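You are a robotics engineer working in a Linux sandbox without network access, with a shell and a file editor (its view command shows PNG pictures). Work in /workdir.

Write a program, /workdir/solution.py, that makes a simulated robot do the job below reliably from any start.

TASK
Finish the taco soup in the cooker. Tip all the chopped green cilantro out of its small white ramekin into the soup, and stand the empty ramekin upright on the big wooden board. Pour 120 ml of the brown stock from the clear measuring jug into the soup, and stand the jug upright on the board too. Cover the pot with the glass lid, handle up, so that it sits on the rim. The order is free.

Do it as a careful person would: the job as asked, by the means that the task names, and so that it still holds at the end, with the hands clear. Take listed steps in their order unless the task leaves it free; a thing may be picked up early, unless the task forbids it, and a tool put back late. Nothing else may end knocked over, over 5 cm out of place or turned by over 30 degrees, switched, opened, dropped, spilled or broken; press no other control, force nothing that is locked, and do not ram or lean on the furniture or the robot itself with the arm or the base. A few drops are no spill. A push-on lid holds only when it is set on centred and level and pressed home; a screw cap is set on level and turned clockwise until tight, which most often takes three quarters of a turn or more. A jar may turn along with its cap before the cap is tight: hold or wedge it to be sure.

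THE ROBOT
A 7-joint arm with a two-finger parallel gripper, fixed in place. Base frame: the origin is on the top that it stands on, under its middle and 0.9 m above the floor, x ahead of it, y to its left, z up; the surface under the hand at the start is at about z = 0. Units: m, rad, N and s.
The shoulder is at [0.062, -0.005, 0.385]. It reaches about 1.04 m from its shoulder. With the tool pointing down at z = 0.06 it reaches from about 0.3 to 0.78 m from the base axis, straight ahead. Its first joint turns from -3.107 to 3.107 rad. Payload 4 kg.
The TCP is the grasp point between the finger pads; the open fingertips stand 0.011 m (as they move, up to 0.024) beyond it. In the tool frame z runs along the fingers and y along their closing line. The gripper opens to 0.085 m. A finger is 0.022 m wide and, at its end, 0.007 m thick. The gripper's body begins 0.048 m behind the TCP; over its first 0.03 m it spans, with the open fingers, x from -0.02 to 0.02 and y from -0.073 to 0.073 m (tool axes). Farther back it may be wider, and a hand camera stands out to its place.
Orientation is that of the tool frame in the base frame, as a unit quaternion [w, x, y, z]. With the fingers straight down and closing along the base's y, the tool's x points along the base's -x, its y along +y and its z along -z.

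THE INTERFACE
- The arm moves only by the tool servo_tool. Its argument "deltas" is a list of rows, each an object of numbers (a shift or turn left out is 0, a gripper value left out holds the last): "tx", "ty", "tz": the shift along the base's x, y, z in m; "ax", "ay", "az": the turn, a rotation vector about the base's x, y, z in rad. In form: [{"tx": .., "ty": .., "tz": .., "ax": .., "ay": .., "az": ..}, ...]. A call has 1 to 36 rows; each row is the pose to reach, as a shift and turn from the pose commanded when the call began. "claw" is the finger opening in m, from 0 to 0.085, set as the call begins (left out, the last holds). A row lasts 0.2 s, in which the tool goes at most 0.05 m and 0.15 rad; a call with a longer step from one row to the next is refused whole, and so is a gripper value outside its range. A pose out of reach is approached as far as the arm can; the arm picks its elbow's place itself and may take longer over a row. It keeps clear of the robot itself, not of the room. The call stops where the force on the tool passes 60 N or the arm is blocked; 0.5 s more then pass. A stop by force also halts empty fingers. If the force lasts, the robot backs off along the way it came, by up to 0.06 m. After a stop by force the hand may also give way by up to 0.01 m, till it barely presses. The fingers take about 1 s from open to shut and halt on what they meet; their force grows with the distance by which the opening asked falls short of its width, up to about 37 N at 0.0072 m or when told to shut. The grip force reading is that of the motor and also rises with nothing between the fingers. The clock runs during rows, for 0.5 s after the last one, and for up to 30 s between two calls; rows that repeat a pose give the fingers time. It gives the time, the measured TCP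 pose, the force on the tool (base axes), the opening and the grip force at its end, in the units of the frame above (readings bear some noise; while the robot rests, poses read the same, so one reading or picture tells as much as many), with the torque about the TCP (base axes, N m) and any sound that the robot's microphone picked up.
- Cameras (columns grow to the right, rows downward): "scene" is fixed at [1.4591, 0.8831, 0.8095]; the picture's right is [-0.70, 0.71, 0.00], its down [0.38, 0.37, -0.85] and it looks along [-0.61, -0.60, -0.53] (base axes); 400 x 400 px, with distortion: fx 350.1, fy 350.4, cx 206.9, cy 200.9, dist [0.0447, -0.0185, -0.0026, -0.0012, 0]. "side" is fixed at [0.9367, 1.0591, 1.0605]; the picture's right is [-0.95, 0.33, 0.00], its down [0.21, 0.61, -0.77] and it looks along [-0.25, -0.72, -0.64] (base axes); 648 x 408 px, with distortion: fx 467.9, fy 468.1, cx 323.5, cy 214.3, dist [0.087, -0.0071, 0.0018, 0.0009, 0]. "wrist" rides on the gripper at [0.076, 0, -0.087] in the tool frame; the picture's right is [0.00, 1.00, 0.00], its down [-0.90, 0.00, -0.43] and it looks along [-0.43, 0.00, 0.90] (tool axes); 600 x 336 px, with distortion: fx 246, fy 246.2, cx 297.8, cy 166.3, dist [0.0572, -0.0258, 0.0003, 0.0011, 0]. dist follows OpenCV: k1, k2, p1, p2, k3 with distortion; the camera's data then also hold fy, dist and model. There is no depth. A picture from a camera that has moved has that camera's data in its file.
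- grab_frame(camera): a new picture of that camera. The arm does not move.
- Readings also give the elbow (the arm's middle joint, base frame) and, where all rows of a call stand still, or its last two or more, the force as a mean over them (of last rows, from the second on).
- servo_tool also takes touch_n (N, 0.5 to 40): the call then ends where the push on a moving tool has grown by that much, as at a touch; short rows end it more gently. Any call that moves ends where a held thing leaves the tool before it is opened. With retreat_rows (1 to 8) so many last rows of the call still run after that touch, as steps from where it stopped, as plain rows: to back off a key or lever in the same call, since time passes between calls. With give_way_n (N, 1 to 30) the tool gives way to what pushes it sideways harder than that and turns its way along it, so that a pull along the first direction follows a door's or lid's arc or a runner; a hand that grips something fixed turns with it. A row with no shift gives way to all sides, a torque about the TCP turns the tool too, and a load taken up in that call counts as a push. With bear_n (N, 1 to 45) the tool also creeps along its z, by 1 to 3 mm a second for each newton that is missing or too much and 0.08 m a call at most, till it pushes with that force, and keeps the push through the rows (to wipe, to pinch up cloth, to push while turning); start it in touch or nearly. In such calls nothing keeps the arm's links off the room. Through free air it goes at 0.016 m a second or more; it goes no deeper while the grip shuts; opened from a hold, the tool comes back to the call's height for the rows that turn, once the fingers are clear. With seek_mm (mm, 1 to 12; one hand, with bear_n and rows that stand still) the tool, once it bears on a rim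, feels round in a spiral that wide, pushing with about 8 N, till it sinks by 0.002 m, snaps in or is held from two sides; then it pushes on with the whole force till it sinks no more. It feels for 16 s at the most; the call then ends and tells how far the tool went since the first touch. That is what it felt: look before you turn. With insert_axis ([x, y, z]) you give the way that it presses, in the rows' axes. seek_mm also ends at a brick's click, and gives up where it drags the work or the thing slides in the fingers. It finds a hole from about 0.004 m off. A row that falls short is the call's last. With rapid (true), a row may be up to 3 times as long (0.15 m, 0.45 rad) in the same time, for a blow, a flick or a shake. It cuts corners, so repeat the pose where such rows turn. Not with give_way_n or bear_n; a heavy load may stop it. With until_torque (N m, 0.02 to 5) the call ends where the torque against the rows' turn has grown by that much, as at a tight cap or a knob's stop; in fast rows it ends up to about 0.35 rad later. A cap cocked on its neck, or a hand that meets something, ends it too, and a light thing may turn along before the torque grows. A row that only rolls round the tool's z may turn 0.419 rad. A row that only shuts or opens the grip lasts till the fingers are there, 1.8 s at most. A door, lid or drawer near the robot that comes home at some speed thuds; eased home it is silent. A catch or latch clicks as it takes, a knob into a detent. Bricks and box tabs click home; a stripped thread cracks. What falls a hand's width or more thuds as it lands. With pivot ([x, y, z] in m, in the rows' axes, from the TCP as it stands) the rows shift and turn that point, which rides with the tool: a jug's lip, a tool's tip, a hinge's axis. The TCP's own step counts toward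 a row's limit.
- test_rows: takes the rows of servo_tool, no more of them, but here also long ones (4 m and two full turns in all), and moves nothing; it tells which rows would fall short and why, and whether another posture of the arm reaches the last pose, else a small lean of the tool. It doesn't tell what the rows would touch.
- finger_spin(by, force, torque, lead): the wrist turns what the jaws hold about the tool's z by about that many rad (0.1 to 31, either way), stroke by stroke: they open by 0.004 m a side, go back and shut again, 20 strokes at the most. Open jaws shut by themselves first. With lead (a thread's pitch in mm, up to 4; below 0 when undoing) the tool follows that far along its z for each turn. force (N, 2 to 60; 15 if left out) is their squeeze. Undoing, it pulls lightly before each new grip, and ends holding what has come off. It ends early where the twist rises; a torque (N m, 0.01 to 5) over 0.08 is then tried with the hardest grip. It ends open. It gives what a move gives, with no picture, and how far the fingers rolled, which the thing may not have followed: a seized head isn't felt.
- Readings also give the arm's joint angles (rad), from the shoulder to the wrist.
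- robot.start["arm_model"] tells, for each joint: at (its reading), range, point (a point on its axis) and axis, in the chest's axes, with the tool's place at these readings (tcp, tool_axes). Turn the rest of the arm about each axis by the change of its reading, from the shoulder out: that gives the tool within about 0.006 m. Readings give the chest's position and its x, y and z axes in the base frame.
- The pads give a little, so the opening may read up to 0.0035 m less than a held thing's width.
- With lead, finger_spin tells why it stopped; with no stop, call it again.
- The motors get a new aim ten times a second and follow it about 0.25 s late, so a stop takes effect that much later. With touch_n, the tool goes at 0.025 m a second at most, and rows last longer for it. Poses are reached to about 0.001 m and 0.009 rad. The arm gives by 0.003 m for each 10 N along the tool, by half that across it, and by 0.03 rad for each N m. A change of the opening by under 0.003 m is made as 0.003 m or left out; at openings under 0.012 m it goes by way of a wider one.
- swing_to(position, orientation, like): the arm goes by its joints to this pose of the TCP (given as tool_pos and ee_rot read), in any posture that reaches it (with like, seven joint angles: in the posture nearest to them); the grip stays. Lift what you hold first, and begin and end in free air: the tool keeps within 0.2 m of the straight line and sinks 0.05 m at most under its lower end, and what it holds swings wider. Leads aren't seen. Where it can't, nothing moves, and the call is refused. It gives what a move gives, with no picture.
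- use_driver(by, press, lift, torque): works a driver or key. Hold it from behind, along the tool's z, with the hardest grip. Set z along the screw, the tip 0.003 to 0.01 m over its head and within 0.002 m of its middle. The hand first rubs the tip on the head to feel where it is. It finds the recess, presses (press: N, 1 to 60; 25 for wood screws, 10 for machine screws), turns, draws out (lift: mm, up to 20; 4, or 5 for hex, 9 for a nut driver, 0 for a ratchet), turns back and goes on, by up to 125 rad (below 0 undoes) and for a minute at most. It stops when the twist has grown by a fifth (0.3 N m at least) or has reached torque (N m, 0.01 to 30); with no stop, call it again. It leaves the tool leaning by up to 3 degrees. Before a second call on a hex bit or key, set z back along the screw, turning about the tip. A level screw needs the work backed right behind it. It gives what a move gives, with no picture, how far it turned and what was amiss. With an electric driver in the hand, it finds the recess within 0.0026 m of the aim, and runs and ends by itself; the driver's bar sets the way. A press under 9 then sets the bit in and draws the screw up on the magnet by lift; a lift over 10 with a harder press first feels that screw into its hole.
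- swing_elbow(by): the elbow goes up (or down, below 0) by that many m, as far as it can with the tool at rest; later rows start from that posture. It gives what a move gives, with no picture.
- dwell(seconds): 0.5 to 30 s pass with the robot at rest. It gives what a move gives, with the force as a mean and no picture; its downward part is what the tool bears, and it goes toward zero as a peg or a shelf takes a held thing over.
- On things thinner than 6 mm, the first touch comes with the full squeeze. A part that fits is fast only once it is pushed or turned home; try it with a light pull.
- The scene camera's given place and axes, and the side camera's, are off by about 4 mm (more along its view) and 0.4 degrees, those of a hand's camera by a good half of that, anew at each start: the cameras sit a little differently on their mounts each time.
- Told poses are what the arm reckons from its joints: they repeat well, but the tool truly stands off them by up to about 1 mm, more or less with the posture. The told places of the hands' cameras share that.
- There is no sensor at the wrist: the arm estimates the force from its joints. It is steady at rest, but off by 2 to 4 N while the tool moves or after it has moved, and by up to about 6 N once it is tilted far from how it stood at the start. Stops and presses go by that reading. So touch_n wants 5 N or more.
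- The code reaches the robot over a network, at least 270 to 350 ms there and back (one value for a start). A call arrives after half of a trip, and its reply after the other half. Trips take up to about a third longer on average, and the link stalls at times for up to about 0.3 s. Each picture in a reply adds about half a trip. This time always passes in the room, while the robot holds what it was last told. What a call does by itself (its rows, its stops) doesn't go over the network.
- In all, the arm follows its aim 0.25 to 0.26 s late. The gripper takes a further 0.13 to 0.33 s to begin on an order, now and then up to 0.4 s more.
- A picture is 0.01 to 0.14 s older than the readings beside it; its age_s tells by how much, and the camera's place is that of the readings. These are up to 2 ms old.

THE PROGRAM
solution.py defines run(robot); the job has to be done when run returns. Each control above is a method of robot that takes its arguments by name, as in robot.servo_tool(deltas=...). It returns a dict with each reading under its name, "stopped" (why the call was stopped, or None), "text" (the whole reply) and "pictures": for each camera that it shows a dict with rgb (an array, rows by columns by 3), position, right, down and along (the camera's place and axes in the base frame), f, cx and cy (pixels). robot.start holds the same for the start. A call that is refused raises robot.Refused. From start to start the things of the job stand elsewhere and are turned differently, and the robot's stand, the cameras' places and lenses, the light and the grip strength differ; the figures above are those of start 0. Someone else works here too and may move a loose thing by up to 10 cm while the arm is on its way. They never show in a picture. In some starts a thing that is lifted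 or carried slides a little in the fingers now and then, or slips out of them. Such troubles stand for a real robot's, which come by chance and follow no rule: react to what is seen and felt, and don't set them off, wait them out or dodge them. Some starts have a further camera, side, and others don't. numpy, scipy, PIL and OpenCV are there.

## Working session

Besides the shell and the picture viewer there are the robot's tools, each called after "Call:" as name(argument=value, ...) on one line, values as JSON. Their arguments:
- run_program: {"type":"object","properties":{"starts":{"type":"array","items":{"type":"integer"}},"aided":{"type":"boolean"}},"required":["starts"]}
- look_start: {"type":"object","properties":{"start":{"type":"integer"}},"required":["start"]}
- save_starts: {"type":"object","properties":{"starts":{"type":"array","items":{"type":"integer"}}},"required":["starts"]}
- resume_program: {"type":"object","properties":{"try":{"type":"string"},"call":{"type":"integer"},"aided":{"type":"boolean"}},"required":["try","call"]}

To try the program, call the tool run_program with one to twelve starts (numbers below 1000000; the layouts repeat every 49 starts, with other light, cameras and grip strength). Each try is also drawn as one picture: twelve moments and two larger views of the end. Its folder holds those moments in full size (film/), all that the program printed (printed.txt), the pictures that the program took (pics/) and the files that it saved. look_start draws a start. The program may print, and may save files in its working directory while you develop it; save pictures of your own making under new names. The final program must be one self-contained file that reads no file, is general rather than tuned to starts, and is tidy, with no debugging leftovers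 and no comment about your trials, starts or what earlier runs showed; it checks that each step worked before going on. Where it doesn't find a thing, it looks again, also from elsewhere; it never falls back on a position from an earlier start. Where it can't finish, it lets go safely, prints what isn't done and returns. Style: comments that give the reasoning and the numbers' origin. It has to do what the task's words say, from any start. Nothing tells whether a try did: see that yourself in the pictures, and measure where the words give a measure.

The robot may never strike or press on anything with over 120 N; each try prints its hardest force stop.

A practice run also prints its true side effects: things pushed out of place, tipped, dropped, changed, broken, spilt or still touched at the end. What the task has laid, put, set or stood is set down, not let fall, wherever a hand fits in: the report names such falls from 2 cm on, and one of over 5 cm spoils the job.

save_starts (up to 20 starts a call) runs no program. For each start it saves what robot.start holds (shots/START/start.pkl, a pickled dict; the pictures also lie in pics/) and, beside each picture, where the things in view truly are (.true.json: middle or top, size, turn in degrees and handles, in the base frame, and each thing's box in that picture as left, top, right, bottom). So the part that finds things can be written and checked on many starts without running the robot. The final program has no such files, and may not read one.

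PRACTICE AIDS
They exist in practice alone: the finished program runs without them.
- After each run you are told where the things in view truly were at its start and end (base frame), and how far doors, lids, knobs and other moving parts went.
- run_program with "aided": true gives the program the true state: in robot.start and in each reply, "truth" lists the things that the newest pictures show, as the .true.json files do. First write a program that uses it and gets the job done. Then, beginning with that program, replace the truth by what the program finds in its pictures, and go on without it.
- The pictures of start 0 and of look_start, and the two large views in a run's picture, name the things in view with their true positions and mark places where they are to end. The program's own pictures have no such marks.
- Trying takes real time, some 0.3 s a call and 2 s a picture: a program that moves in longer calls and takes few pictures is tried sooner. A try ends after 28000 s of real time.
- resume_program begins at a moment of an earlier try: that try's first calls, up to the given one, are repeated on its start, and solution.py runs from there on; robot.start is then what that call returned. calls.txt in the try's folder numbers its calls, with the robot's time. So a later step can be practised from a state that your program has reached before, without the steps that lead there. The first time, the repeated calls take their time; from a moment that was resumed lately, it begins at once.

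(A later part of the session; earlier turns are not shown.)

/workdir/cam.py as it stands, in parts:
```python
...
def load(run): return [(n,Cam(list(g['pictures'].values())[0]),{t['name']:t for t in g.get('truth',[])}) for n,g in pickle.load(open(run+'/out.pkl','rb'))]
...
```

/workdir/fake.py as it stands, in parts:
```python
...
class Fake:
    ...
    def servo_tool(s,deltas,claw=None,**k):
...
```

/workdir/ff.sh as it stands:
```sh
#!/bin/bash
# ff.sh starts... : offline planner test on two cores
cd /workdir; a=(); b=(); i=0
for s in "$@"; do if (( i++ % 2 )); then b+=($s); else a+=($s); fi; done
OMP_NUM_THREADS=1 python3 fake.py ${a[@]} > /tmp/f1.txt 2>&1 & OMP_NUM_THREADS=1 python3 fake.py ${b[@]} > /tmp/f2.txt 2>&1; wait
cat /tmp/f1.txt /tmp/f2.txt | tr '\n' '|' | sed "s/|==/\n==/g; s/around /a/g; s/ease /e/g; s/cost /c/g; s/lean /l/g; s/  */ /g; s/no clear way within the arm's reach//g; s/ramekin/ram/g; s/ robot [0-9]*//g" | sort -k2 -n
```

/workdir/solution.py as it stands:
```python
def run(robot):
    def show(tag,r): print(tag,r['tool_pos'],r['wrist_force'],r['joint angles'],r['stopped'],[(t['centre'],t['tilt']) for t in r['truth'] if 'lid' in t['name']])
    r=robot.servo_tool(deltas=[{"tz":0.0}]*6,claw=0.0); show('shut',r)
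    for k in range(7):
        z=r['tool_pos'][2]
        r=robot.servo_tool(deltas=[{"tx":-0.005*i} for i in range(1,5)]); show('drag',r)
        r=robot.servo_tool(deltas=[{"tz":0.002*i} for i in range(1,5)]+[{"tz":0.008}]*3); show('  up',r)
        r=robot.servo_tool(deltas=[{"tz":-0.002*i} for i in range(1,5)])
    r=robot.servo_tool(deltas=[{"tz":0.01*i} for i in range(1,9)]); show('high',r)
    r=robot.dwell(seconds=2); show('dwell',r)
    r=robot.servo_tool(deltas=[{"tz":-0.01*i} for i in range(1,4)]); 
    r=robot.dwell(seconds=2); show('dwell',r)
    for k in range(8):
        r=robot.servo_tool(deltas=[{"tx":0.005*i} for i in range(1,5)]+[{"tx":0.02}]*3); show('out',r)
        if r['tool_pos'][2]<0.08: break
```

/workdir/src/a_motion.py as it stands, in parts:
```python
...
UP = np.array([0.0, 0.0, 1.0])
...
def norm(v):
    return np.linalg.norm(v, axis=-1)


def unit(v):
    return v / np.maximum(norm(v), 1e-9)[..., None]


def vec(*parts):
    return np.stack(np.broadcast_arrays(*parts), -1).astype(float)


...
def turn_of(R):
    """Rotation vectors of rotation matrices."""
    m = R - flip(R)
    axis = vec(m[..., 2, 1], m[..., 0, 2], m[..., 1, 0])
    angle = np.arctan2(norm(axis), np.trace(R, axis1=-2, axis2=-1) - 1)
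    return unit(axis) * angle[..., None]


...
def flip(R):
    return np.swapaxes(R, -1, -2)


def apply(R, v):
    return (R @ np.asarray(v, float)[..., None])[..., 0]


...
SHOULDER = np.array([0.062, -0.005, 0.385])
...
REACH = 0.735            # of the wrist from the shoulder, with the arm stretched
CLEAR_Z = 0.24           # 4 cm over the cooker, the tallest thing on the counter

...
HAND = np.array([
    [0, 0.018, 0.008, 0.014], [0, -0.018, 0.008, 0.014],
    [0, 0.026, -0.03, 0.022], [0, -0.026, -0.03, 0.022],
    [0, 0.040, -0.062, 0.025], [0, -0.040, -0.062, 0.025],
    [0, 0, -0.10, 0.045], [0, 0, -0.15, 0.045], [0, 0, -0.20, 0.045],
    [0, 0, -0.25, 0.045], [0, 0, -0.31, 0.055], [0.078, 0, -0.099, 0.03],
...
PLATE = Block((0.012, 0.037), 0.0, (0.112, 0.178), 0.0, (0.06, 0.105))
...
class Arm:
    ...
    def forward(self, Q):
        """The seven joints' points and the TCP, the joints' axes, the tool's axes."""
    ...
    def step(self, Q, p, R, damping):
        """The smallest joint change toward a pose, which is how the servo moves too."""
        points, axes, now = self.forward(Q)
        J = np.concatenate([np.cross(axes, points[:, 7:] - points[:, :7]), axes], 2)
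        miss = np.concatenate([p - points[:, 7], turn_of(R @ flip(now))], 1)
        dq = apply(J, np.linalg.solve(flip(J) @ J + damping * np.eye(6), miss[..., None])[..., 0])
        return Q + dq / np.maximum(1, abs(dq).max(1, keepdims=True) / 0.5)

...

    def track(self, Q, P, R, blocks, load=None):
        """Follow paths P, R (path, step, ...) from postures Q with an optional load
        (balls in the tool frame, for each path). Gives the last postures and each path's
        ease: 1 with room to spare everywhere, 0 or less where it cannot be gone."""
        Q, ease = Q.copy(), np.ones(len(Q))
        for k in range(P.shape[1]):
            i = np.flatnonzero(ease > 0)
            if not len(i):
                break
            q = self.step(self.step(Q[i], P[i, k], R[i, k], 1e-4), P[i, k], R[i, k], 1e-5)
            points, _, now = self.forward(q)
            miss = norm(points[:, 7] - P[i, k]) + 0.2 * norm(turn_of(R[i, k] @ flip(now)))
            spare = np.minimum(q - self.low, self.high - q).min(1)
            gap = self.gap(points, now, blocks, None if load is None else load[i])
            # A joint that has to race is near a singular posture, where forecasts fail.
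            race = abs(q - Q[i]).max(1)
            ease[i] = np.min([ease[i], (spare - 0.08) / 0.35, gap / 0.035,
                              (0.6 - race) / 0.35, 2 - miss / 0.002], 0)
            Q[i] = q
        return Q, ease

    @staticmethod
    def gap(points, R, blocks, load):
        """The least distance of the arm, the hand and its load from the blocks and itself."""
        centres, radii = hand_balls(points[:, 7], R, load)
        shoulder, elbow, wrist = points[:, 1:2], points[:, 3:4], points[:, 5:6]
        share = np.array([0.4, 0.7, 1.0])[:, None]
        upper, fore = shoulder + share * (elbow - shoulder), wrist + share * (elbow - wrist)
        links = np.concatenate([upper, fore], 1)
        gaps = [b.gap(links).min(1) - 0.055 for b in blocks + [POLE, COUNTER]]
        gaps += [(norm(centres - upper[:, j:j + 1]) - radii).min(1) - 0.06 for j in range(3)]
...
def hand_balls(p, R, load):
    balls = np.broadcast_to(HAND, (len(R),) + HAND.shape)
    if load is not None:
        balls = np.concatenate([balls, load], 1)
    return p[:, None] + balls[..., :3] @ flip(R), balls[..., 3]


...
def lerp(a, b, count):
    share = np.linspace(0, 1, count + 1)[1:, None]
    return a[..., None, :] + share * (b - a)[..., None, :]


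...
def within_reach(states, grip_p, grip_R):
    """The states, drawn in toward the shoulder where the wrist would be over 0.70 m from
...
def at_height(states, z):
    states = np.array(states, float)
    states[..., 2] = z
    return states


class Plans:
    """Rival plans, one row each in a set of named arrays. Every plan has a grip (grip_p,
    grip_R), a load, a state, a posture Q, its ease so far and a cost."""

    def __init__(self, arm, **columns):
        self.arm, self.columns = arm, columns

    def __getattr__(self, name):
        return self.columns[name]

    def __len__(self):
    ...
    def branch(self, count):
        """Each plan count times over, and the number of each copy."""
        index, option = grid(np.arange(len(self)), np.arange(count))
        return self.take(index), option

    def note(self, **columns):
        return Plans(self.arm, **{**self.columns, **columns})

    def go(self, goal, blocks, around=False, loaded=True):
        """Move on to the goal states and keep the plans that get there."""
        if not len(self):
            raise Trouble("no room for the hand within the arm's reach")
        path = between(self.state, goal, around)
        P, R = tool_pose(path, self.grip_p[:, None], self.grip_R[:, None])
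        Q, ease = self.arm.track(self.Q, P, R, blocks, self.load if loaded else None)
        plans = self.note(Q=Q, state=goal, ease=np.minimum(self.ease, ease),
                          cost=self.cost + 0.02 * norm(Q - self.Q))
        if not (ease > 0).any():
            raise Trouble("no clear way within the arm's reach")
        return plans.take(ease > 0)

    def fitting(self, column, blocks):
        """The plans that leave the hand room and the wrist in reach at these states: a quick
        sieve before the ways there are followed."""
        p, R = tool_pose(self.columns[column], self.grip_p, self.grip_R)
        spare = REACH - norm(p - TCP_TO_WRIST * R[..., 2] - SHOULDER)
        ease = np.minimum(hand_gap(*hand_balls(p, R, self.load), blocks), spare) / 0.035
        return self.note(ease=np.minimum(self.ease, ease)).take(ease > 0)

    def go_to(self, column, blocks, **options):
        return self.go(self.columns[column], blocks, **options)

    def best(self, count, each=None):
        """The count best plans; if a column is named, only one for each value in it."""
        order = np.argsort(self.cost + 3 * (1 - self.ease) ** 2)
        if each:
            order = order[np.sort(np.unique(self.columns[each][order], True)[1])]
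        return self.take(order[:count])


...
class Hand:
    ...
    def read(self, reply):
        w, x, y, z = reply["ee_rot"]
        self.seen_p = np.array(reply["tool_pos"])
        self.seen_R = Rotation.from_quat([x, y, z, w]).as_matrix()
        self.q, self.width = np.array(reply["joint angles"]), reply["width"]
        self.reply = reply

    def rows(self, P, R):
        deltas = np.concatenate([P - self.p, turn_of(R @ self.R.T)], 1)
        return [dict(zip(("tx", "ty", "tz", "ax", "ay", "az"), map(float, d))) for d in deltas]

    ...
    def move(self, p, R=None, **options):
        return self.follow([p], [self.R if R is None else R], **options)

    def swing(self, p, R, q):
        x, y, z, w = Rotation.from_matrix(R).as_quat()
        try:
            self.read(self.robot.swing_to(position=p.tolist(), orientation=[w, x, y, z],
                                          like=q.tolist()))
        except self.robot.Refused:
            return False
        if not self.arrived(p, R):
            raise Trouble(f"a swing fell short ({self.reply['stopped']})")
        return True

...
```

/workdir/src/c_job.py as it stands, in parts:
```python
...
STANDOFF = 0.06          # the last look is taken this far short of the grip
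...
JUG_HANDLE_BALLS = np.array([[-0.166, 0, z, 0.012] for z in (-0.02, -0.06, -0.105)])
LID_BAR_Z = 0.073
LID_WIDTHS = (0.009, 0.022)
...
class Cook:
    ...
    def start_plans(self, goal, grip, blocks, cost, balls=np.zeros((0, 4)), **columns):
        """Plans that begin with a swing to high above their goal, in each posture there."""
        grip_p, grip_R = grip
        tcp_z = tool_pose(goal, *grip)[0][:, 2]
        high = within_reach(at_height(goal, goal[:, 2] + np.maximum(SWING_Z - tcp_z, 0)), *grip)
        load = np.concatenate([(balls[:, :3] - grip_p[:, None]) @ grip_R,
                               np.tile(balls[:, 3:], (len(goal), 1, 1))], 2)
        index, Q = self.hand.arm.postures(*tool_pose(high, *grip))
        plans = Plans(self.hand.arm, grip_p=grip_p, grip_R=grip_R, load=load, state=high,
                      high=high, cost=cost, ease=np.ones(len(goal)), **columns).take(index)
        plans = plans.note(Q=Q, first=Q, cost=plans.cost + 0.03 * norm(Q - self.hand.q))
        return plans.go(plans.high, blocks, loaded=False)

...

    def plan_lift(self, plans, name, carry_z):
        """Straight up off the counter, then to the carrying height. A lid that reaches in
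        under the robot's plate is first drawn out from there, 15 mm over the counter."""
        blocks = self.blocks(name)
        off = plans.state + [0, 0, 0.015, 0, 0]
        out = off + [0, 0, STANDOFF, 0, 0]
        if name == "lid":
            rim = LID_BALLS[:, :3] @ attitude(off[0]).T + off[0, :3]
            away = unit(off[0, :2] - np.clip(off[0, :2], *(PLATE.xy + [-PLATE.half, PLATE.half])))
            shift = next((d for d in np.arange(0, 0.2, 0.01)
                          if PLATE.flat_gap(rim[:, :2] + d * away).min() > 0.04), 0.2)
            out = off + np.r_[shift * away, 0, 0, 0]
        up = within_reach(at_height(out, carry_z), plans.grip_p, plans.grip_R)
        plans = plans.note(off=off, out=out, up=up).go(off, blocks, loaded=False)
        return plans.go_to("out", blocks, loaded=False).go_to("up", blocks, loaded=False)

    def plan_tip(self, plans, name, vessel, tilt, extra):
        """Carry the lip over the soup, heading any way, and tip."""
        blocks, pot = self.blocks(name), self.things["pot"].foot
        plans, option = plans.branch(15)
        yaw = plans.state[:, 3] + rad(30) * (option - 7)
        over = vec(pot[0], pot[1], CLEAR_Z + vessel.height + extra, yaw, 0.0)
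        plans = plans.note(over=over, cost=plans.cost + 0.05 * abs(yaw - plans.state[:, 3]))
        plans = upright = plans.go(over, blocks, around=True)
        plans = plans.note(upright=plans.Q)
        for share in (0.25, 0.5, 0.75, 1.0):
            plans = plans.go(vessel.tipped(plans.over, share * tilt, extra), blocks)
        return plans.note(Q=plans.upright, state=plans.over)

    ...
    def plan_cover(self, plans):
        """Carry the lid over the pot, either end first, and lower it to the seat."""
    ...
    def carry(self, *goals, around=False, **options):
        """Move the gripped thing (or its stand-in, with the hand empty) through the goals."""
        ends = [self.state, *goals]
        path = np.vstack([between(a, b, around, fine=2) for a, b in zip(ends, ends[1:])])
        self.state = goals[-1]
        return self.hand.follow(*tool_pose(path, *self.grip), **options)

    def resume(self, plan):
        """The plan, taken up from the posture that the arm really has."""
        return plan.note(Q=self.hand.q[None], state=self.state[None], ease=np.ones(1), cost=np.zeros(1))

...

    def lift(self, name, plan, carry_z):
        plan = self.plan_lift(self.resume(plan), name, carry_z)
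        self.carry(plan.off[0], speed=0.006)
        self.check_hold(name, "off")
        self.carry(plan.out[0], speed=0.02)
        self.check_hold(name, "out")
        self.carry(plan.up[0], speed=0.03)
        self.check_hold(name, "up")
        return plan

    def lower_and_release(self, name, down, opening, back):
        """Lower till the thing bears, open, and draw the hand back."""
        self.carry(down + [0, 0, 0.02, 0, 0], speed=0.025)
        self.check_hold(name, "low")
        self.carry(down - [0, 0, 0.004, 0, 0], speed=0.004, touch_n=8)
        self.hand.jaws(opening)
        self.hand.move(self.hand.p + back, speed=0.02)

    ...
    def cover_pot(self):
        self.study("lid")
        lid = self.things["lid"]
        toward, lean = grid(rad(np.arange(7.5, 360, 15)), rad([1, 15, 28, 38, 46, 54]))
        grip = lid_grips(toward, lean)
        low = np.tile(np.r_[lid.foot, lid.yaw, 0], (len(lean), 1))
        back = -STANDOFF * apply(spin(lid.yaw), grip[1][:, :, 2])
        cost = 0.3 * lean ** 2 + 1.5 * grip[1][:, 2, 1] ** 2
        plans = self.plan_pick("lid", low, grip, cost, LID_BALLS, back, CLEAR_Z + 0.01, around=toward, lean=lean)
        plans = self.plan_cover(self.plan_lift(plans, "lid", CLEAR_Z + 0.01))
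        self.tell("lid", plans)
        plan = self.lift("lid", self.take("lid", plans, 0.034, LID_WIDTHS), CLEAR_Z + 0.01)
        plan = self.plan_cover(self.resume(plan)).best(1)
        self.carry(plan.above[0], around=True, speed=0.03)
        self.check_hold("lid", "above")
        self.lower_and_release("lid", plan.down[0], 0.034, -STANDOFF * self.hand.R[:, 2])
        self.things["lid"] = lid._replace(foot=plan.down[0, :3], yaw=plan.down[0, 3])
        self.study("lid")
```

```bash
cd /workdir && python3 - <<'E'
s=open('src/a_motion.py').read()
s=s.replace('''CLEAR_Z = 0.24 ''','''# The arm's weight in N (its maker's link masses), lumped at the joints and the TCP, and the
# most that the shoulder holds by that reckoning: stretched out, it cannot lift the lid.
WEIGHTS = 9.81 * np.array([0, 0, 1.05, 1.25, 0.6, 1.0, 1.4, 0.4])
SHOULDER_TORQUE = 35.8
CLEAR_Z = 0.24 ''')
old=s[s.index("    def track("):s.index("    @staticmethod\n    def gap(points")]
new='''    def track(self, Q, P, R, blocks, load, weight):
        """Follow paths P, R (path, step, ...) from postures Q with a load (balls in the tool
        frame, for each path) of some weight. Gives the last postures and each path's ease:
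        1 with room to spare everywhere, 0 or less where it cannot be gone."""
        Q, ease = Q.copy(), np.ones(len(Q))
        for k in range(P.shape[1]):
            i = np.flatnonzero(ease > 0)
            if not len(i):
                break
            q = self.step(self.step(Q[i], P[i, k], R[i, k], 1e-4), P[i, k], R[i, k], 1e-5)
            points, axes, now = self.forward(q)
            miss = norm(points[:, 7] - P[i, k]) + 0.2 * norm(turn_of(R[i, k] @ flip(now)))
            spare = np.minimum(q - self.low, self.high - q).min(1)
            gap = self.gap(points, now, blocks, load[i])
            levers = apply(points - points[:, 1:2], np.cross(axes[:, 1], UP))
            torque = abs(levers @ WEIGHTS + (levers[:, 7] + 0.03) * weight[i])
            # A joint that has to race is near a singular posture, where forecasts fail.
            race = abs(q - Q[i]).max(1)
            ease[i] = np.min([ease[i], (spare - 0.08) / 0.35, gap / 0.035, (0.6 - race) / 0.35,
                              (SHOULDER_TORQUE - torque) / 1.5, 2 - miss / 0.002], 0)
            Q[i] = q
        return Q, ease

'''
s=s.replace(old,new)
s=s.replace('''    balls = np.broadcast_to(HAND, (len(R),) + HAND.shape)
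    if load is not None:
        balls = np.concatenate([balls, load], 1)
''','''    balls = np.concatenate([np.broadcast_to(HAND, (len(R),) + HAND.shape), load], 1)
''')
s=s.replace('''        Q, ease = self.arm.track(self.Q, P, R, blocks, self.load if loaded else None)
''','''        load = self.load if loaded else self.load[:, :0]
        Q, ease = self.arm.track(self.Q, P, R, blocks, load, self.weight)
''')
s=s.replace("grip_R), a load, a state,","grip_R), a load and its weight, a state,")
s=s.replace('''    def swing(self''','''    def back_off(self, shift):
        """A short, slow move out of whatever went wrong, taken as it comes."""
        P = self.p + lerp(np.zeros(3), shift, 6)
        self.read(self.robot.servo_tool(deltas=self.rows(P, np.tile(self.R, (6, 1, 1)))))
        self.p, self.R = self.seen_p, self.seen_R

    def swing(self''')
open('src/a_motion.py','w').write(s)

s=open('src/c_job.py').read()
s=s.replace("high=high, cost=cost, ease=np.ones(len(goal)), **columns)","high=high, cost=cost, ease=np.ones(len(goal)), weight=np.zeros(len(goal)), **columns)")
old=s[s.index("    def plan_lift"):s.index("    def plan_tip")]
new='''    def plan_lift(self, plans, name, carry_z):
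        """Straight up to the carrying height. A lid that is too far out for the shoulder, or
        reaches in under the robot's plate, is first slid toward the middle of the range."""
        blocks = self.blocks(name)
        plans, option = plans.branch(10 if name == "lid" else 1)
        away = plans.state[:, :2] - SHOULDER[:2]
        way = unit(away) * (0.025 * option * np.sign(0.55 - norm(away)))[:, None]
        out = plans.state + vec(*way.T, 0.004, 0.0, 0.0)
        up = within_reach(at_height(out, carry_z), plans.grip_p, plans.grip_R)
        plans = plans.note(out=out, up=up, cost=plans.cost + 4 * norm(way))
        if name == "lid":
            plans = plans.note(passing=at_height(out, PLATE.z_range[0])).fitting("passing", [])
        plans = plans.go_to("out", blocks, loaded=False)
        plans = plans.note(weight=np.full(len(plans), WEIGHT[name]))
        plans = plans.go(plans.out + [0, 0, STANDOFF, 0, 0], blocks, loaded=False)
        return plans.go_to("up", blocks, loaded=False)

'''
s=s.replace(old,new)
s=s.replace("LID_BAR_Z = 0.073","WEIGHT = {\"ramekin\": 2.0, \"jug\": 5.0, \"lid\": 8.2}     # N, as the arm feels them\nLID_BAR_Z = 0.073")
old=s[s.index("    def lift("):s.index("    def lower_and_release")]
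new='''    def lift(self, name, plan, carry_z):
        plan = self.plan_lift(self.resume(plan), name, carry_z).best(1)
        self.carry(plan.out[0], speed=0.012)
        self.carry(plan.out[0] + [0, 0, 0.012, 0, 0], speed=0.006)
        self.check_hold(name, "off")
        self.carry(plan.out[0] + [0, 0, STANDOFF, 0, 0], speed=0.02)
        self.check_hold(name, "out")
        self.carry(plan.up[0], speed=0.03)
        self.check_hold(name, "up")
        return plan

'''
s=s.replace(old,new)
s=s.replace("plans = self.plan_cover(self.plan_lift(plans, \"lid\", CLEAR_Z + 0.01))","plans = self.plan_cover(self.plan_lift(plans, \"lid\", CLEAR_Z + 0.01).best(400))")
open('src/c_job.py','w').write(s)
s=open('src/truth_stub.py').read()
s=s.replace("c.hand.move(c.hand.p+0.06*UP)","c.hand.back_off(0.06*UP)")
s=s.replace("'around %.0f lean %.0f'%(np.degrees(p.around[0]),np.degrees(p.lean[0]))","'around %.0f lean %.0f'%(np.degrees(p.around[0]),np.degrees(p.lean[0])),'s%.0f'%(100*norm((p.out-p.low)[0,:2]))")
s=s.replace("'z',t['foot_top_z'][0],","'z',t['foot_top_z'][0],'F',s.hand.reply['wrist_force'],")
s=s.replace("print('TROUBLE',e);","print('TROUBLE',e,c.hand.reply['text'][-300:],c.hand.seen_p,c.hand.reply['time']);")
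open('src/truth_stub.py','w').write(s)
E
cat src/a_motion.py src/c_job.py src/truth_stub.py > solution.py; ./ff.sh $(seq 0 48) | cut -c1-250 | sed 's/ram [^|]*|//; s/| cpu.*//'
```

```text
== 0|jug 24 e0.58 c0.85 a-120 l-52 s0 [ 0.905 -0.191]|lid 611 e1.00 c0.22 a278 l1 s0 [ 0.55 -0.15]
== 1|jug 327 e1.00 c0.41 a135 l30 s0 [0.268 0.501]|lid 365 e1.00 c0.54 a352 l46 s5 [0.6 0.5]
== 2|jug 44 e0.62 c0.62 a120 l52 s0 [ 0.875 -0.192]|lid 607 e0.96 c0.50 a158 l15 s5 [ 0.55 -0.15]
== 3|jug 634 e1.00 c0.39 a120 l15 s0 [0.227 0.519]|lid 209 e1.00 c0.85 a352 l46 s12 [0.6 0.5]|FAIL  [('cover_pot', 756), ('lift', 667), ('plan_lift', 565), ('go_to', 324), ('go', 312)]
== 4|jug 69 e0.83 c0.55 a-120 l-42 s0 [ 0.875 -0.192]|lid 609 e0.91 c0.31 a98 l1 s2 [ 0.55 -0.15]
== 5|jug 385 e1.00 c0.31 a90 l15 s0 [0.016 0.52 ]|lid 318 e1.00 c0.67 a7 l46 s8 [0.55 0.5 ]|FAIL  [('cover_pot', 756), ('lift', 667), ('plan_lift', 565), ('go_to', 324), ('go', 312)]
== 6|jug 46 e0.73 c0.70 a120 l52 s0 [ 0.875 -0.192]|lid 708 e1.00 c0.25 a98 l1 s2 [ 0.55 -0.15]
== 7|jug 440 e0.79 c0.35 a-60 l1 s0 [-0.094 0.517]|lid 140 e1.00 c0.91 a7 l54 s10 [0.5 0.5]|FAIL  [('cover_pot', 756), ('lift', 667), ('plan_lift', 565), ('go_to', 324), ('go', 312)]
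== 8|jug 391 e0.86 c0.36 a-75 l30 s0 [0.268 0.501]|lid 321 e0.94 c1.41 a262 l38 s13 [0.6 0.5]|FAIL  [('cover_pot', 756), ('lift', 667), ('plan_lift', 565), ('go_to', 324), ('go', 312)]
== 9|jug 334 e0.81 c0.36 a-60 l30 s0 [0.266 0.531]|lid 363 e1.00 c0.60 a352 l54 s3 [0.6 0.5]
== 10|jug 570 e0.96 c0.28 a-150 l-15 s0 [0.268 0.501]|lid 333 e1.00 c0.56 a7 l38 s7 [0.6 0.5]|FAIL  [('cover_pot', 756), ('lift', 667), ('plan_lift', 565), ('go_to', 324), ('go', 312)]
== 11|jug 427 e0.83 c0.44 a-60 l30 s0 [0.268 0.501]|lid 363 e1.00 c0.60 a352 l54 s3 [0.6 0.5]
== 12|jug 159 e0.82 c0.88 a-150 l-52 s0 [ 0.905 -0.19 ]|lid 536 e1.00 c0.63 a38 l15 s7 [ 0.55 -0.15]
== 13|jug 9 e0.36 c0.57 a120 l52 s0 [ 0.875 -0.192]|lid 708 e1.00 c0.25 a98 l1 s2 [ 0.55 -0.15]
== 14|jug 496 e1.00 c0.34 a150 l15 s0 [-0.044 0.517]|lid 386 e0.89 c0.83 a232 l28 s8 [0.55 0.5 ]|FAIL  [('cover_pot', 756), ('lift', 667), ('plan_lift', 565), ('go_to', 324), ('go', 312)]
== 15|jug 502 e0.91 c0.33 a-105 l-30 s0 [0.116 0.52 ]|lid 187 e1.00 c0.84 a352 l46 s12 [0.65 0.5 ]|FAIL  [('cover_pot', 756), ('lift', 667), ('plan_lift', 565), ('go_to', 324), ('go', 312)]
== 16|jug 27 e0.82 c0.60 a150 l52 s0 [ 0.875 -0.192]|lid 577 e0.90 c0.53 a7 l15 s5 [ 0.55 -0.15]
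== 17|jug 483 e1.00 c0.30 a60 l-30 s0 [0.268 0.501]|lid 153 e0.97 c0.88 a172 l46 s12 [0.6 0.5]|FAIL  [('cover_pot', 756), ('lift', 667), ('plan_lift', 565), ('go_to', 324), ('go', 312)]
== 18|jug 260 e1.00 c0.31 a-60 l-15 s0 [-0.094 0.517]|lid 384 e0.90 c0.60 a352 l38 s7 [0.5 0.5]|FAIL  [('cover_pot', 756), ('lift', 667), ('plan_lift', 565), ('go_to', 324), ('go', 312)]
== 19|jug 118 e0.70 c0.47 a-120 l-42 s0 [ 0.875 -0.192]|lid 835 e0.85 c0.62 a322 l1 s8 [ 0.55 -0.15]
== 20|jug 171 e1.00 c0.55 a-120 l52 s0 [ 0.875 -0.192]|lid 572 e0.92 c0.44 a262 l1 s5 [ 0.55 -0.15]
== 21|jug 378 e1.00 c0.37 a150 l15 s0 [0.006 0.517]|lid 311 e1.00 c0.20 a188 l28 s0 [0.6 0.5]
== 22|jug 539 e1.00 c0.27 a-135 l-30 s0 [0.266 0.531]|lid 186 e1.00 c0.76 a7 l46 s10 [0.6 0.5]|FAIL  [('cover_pot', 756), ('lift', 667), ('plan_lift', 565), ('go_to', 324), ('go', 312)]
== 23|jug 427 e1.00 c0.36 a60 l15 s0 [-0.094 0.517]|lid 362 e0.88 c1.27 a248 l38 s10 [0.5 0.5]|FAIL  [('cover_pot', 756), ('lift', 667), ('plan_lift', 565), ('go_to', 324), ('go', 312)]
== 24|jug 16 e0.21 c0.54 a-150 l52 s0 [ 0.875 -0.191]|lid 601 e1.00 c0.35 a278 l1 s3 [ 0.55 -0.15]
== 25|jug 492 e1.00 c0.39 a135 l-30 s0 [0.492 0.258]|lid 287 e1.00 c0.84 a352 l54 s10 [0.707 0. ]|FAIL  [('cover_pot', 756), ('lift', 667), ('plan_lift', 565), ('go_to', 324), ('go', 312)]
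== 26|jug 881 e0.94 c0.47 a-105 l-30 s0 [ 0.531 -0.266]|lid 257 e1.00 c0.85 a248 l28 s8 [ 0.5 -0.6]|FAIL  [('cover_pot', 756), ('lift', 667), ('plan_lift', 565), ('go_to', 324), ('go', 312)]
== 27|jug 316 e0.90 c0.38 a-60 l30 s0 [0.319 0.481]|lid 260 e1.00 c0.74 a7 l46 s8 [0.65 0.5 ]|FAIL  [('cover_pot', 756), ('lift', 667), ('plan_lift', 565), ('go_to', 324), ('go', 312)]
== 28|jug 459 e0.96 c0.34 a-135 l30 s0 [-0.044 0.517]|lid 373 e1.00 c0.85 a292 l28 s8 [0.55 0.5 ]
== 29|jug 892 e0.89 c0.30 a-60 l1 s0 [0.422 0.329]|lid 492 e1.00 c0.56 a172 l38 s7 [0.636 0.071]|FAIL  [('cover_pot', 756), ('lift', 667), ('plan_lift', 565), ('go_to', 324), ('go', 312)]
== 30|jug 88 e0.71 c0.60 a135 l52 s0 [ 0.875 -0.192]|lid 643 e0.96 c0.32 a98 l1 s3 [ 0.55 -0.15]
== 31|jug 624 e0.79 c0.53 a-135 l-42 s0 [0.407 0.328]|lid 395 e0.92 c0.56 a7 l38 s7 [ 0.778 -0.07 ]|FAIL  [('cover_pot', 756), ('lift', 667), ('plan_lift', 565), ('go_to', 324), ('go', 312)]
== 32|jug 377 e1.00 c0.81 a150 l-52 s0 [0.216 0.523]|lid 136 e1.00 c1.45 a68 l46 s7 [0.7 0.5]|FAIL  [('cover_pot', 756), ('lift', 667), ('plan_lift', 565), ('go_to', 324), ('go', 312)]
== 33|jug 18 e0.21 c0.54 a-135 l52 s0 [ 0.875 -0.192]|lid 561 e0.97 c0.51 a142 l15 s5 [ 0.55 -0.15]
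== 34|jug 795 e1.00 c0.30 a-90 l-15 s0 [0.4 0.349]|lid 519 e0.96 c0.47 a352 l46 s0 [0.636 0.071]
== 35|jug 143 e1.00 c0.51 a-135 l52 s0 [ 0.875 -0.192]|lid 560 e0.86 c0.48 a142 l15 s5 [ 0.55 -0.15]
== 36|jug 473 e1.00 c0.39 a135 l15 s0 [-0.044 0.517]|lid 386 e0.96 c0.39 a188 l28 s5 [0.55 0.5 ]
== 37|jug 173 e0.87 c0.53 a-135 l52 s0 [ 0.875 -0.192]|lid 654 e0.78 c0.33 a98 l1 s2 [ 0.55 -0.15]
== 38|jug 322 e1.00 c0.27 a-150 l-15 s0 [0.066 0.523]|lid 398 e0.89 c0.67 a352 l38 s8 [0.55 0.5 ]|FAIL  [('cover_pot', 756), ('lift', 667), ('plan_lift', 565), ('go_to', 324), ('go', 312)]
== 39|jug 434 e0.78 c0.43 a-60 l30 s0 [0.066 0.523]|lid 397 e1.00 c0.61 a352 l54 s3 [0.55 0.5 ]
== 40|jug 28 e0.97 c0.78 a135 l52 s0 [ 0.905 -0.191]|lid 688 e0.79 c0.44 a98 l1 s5 [ 0.55 -0.15]
== 41|jug 9 e0.46 c0.65 a-120 l-52 s0 [ 0.875 -0.191]|lid 640 e1.00 c0.33 a98 l1 s3 [ 0.55 -0.15]
== 42|jug 426 e1.00 c0.24 a-120 l-15 s0 [-0.094 0.517]|lid 434 e1.00 c0.57 a308 l28 s3 [0.5 0.5]
== 43|jug 35 e0.76 c0.52 a-135 l52 s0 [ 0.875 -0.192]|lid 552 e0.72 c0.74 a82 l15 s10 [ 0.55 -0.15]
== 44|jug 371 e0.97 c0.34 a60 l-15 s0 [0.016 0.52 ]|lid 400 e1.00 c0.35 a352 l46 s0 [0.55 0.5 ]
== 45|jug 116 e0.71 c0.63 a-105 l52 s0 [ 0.875 -0.192]|lid 613 e0.99 c0.51 a142 l15 s5 [ 0.55 -0.15]
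== 46|jug 14 e0.70 c0.90 a120 l52 s0 [ 0.905 -0.191]|lid 638 e0.96 c0.34 a278 l1 s3 [ 0.55 -0.15]
== 47|jug 469 e0.84 c0.54 a120 l42 s0 [0.447 0.103]|lid 338 e1.00 c0.45 a188 l46 s2 [ 0.778 -0.07 ]
== 48|jug 444 e0.77 c0.52 a135 l30 s0 [0.319 0.481]|lid 179 e1.00 c0.26 a188 l28 s0 [0.65 0.5 ]
```

```bash
cd /workdir && python3 - <<'E'
s=open('src/c_job.py').read()
old=s[s.index("    def plan_lift"):s.index("    def plan_tip")]
new='''    def plan_lift(self, plans, name, carry_z):
        """Straight up to the carrying height. A thing that is too far out for the shoulder, or
        reaches in under the robot's plate, is first slid toward the middle of the range."""
        blocks = self.blocks(name)
        plans, option = plans.branch(8)
        away = plans.state[:, :2] - SHOULDER[:2]
        way = unit(away) * (0.03 * option * np.sign(0.55 - norm(away)))[:, None]
        out = plans.state + vec(*way.T, 0.004, 0.0, 0.0)
        plans = plans.note(out=out, passing=out + [0, 0, PLATE.z_range[0], 0, 0],
                           up=within_reach(at_height(out, carry_z), plans.grip_p, plans.grip_R),
                           weight=np.zeros(len(out)), cost=plans.cost + 4 * norm(way))
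        plans = plans.fitting("passing", []).go_to("out", blocks, loaded=False)
        plans = plans.note(weight=np.full(len(plans), WEIGHT[name]))
        plans = plans.go_to("passing", blocks, loaded=False).best(len(plans), each="origin")
        return plans.go_to("up", blocks, loaded=False)

'''
s=s.replace(old,new)
s=s.replace("plans = plans.note(Q=Q, first=Q, cost=","plans = plans.note(Q=Q, first=Q, origin=np.arange(len(Q)), cost=")
open('src/c_job.py','w').write(s)
E
cat src/a_motion.py src/c_job.py src/truth_stub.py > solution.py; ./ff.sh 0 3 5 7 8 13 17 23 24 26 32 33 41 43 46 47| cut -c1-250
```

```text
== 0|ram 279 e0.95 c0.57 a120 l-52 s0 [ 0.907 -0.05 ]|jug 59 e0.83 c0.76 a-135 l-52 s3 [ 0.875 -0.192]|lid 235 e1.00 c0.21 a278 l1 s0 [ 0.55 -0.15]| cpu 7.7 worst 0.34
== 3|ram 239 e0.84 c0.54 a-150 l52 s0 [0.076 0.521]|jug 634 e1.00 c0.39 a120 l15 s0 [0.227 0.519]|lid 34 e1.00 c0.84 a7 l46 s12 [0.6 0.5]| cpu 9.5 worst 0.39
== 5|ram 456 e0.76 c0.56 a150 l-52 s0 [0.217 0.521]|jug 385 e1.00 c0.31 a90 l15 s0 [0.016 0.52 ]|lid 46 e1.00 c0.72 a352 l46 s9 [0.55 0.5 ]| cpu 10.1 worst 0.33
== 7|ram 511 e0.94 c0.50 a-120 l52 s0 [0.076 0.526]|jug 440 e0.79 c0.35 a-60 l1 s0 [-0.094 0.517]|lid 22 e1.00 c0.98 a352 l46 s15 [0.5 0.5]| cpu 9.2 worst 0.36
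== 8|ram 448 e0.85 c0.51 a-150 l52 s0 [0.196 0.527]|jug 391 e0.86 c0.36 a-75 l30 s0 [0.268 0.501]|lid 52 e0.97 c1.41 a262 l38 s12 [0.6 0.5]| cpu 9.3 worst 0.29
== 13|ram 271 e0.95 c0.62 a120 l-52 s0 [ 0.907 -0.05 ]|jug 37 e0.87 c0.96 a135 l52 s6 [ 0.875 -0.192]|lid 380 e1.00 c0.27 a98 l1 s3 [ 0.55 -0.15]| cpu 7.9 worst 0.35
== 17|ram 378 e0.70 c0.58 a-150 l52 s0 [0.227 0.519]|jug 483 e1.00 c0.30 a60 l-30 s0 [0.268 0.501]|lid 27 e1.00 c0.94 a172 l54 s12 [0.6 0.5]| cpu 9.4 worst 0.38
== 23|ram 495 e0.95 c0.52 a-120 l52 s0 [0.076 0.526]|jug 427 e1.00 c0.36 a60 l15 s0 [-0.094 0.517]|lid 63 e1.00 c1.33 a248 l38 s12 [0.5 0.5]| cpu 9.3 worst 0.42
== 24|ram 185 e0.84 c0.62 a120 l-52 s0 [ 0.907 -0.049]|jug 79 e0.85 c0.63 a-150 l52 s3 [ 0.875 -0.191]|lid 301 e1.00 c0.37 a278 l1 s3 [ 0.55 -0.15]| cpu 6.1 worst 0.35
== 26|ram 701 e0.85 c0.52 a-150 l52 s0 [ 0.523 -0.116]|jug 881 e0.94 c0.47 a-105 l-30 s0 [ 0.531 -0.266]|lid 82 e1.00 c0.91 a248 l28 s9 [ 0.5 -0.6]| cpu 7.8 worst 0.41
== 32|ram 407 e0.95 c0.69 a150 l-52 s0 [0.367 0.521]|jug 377 e1.00 c0.81 a150 l-52 s0 [0.216 0.523]|lid 23 e0.78 c1.29 a53 l46 s6 [0.7 0.5]| cpu 6.9 worst 0.35
== 33|ram 272 e0.83 c0.66 a120 l-52 s0 [ 0.907 -0.05 ]|jug 92 e0.96 c0.62 a-135 l52 s3 [ 0.875 -0.192]|lid 306 e1.00 c0.55 a142 l15 s6 [ 0.55 -0.15]| cpu 6.4 worst 0.35
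== 41|ram 267 e0.87 c0.66 a120 l-52 s0 [ 0.907 -0.049]|jug 47 e0.71 c0.72 a-135 l-42 s6 [ 0.875 -0.191]|lid 306 e1.00 c0.35 a98 l1 s3 [ 0.55 -0.15]| cpu 6.5 worst 0.35
== 43|ram 271 e0.92 c0.61 a120 l-52 s0 [ 0.907 -0.05 ]|jug 103 e0.90 c0.63 a-135 l52 s3 [ 0.875 -0.192]|lid 199 e0.78 c0.79 a98 l15 s9 [ 0.55 -0.15]| cpu 8.4 worst 0.35
== 46|ram 279 e0.95 c0.57 a120 l-52 s0 [ 0.907 -0.05 ]|jug 46 e0.82 c0.60 a135 l52 s3 [ 0.875 -0.192]|lid 298 e0.96 c0.38 a278 l1 s3 [ 0.55 -0.15]| cpu 7.9 worst 0.34
== 47|ram 520 e0.85 c0.49 a-150 l52 s0 [0.519 0.227]|jug 469 e0.84 c0.54 a120 l42 s0 [0.447 0.103]|lid 80 e1.00 c0.46 a188 l54 s0 [ 0.778 -0.07 ]| cpu 9.1 worst 0.35|
```

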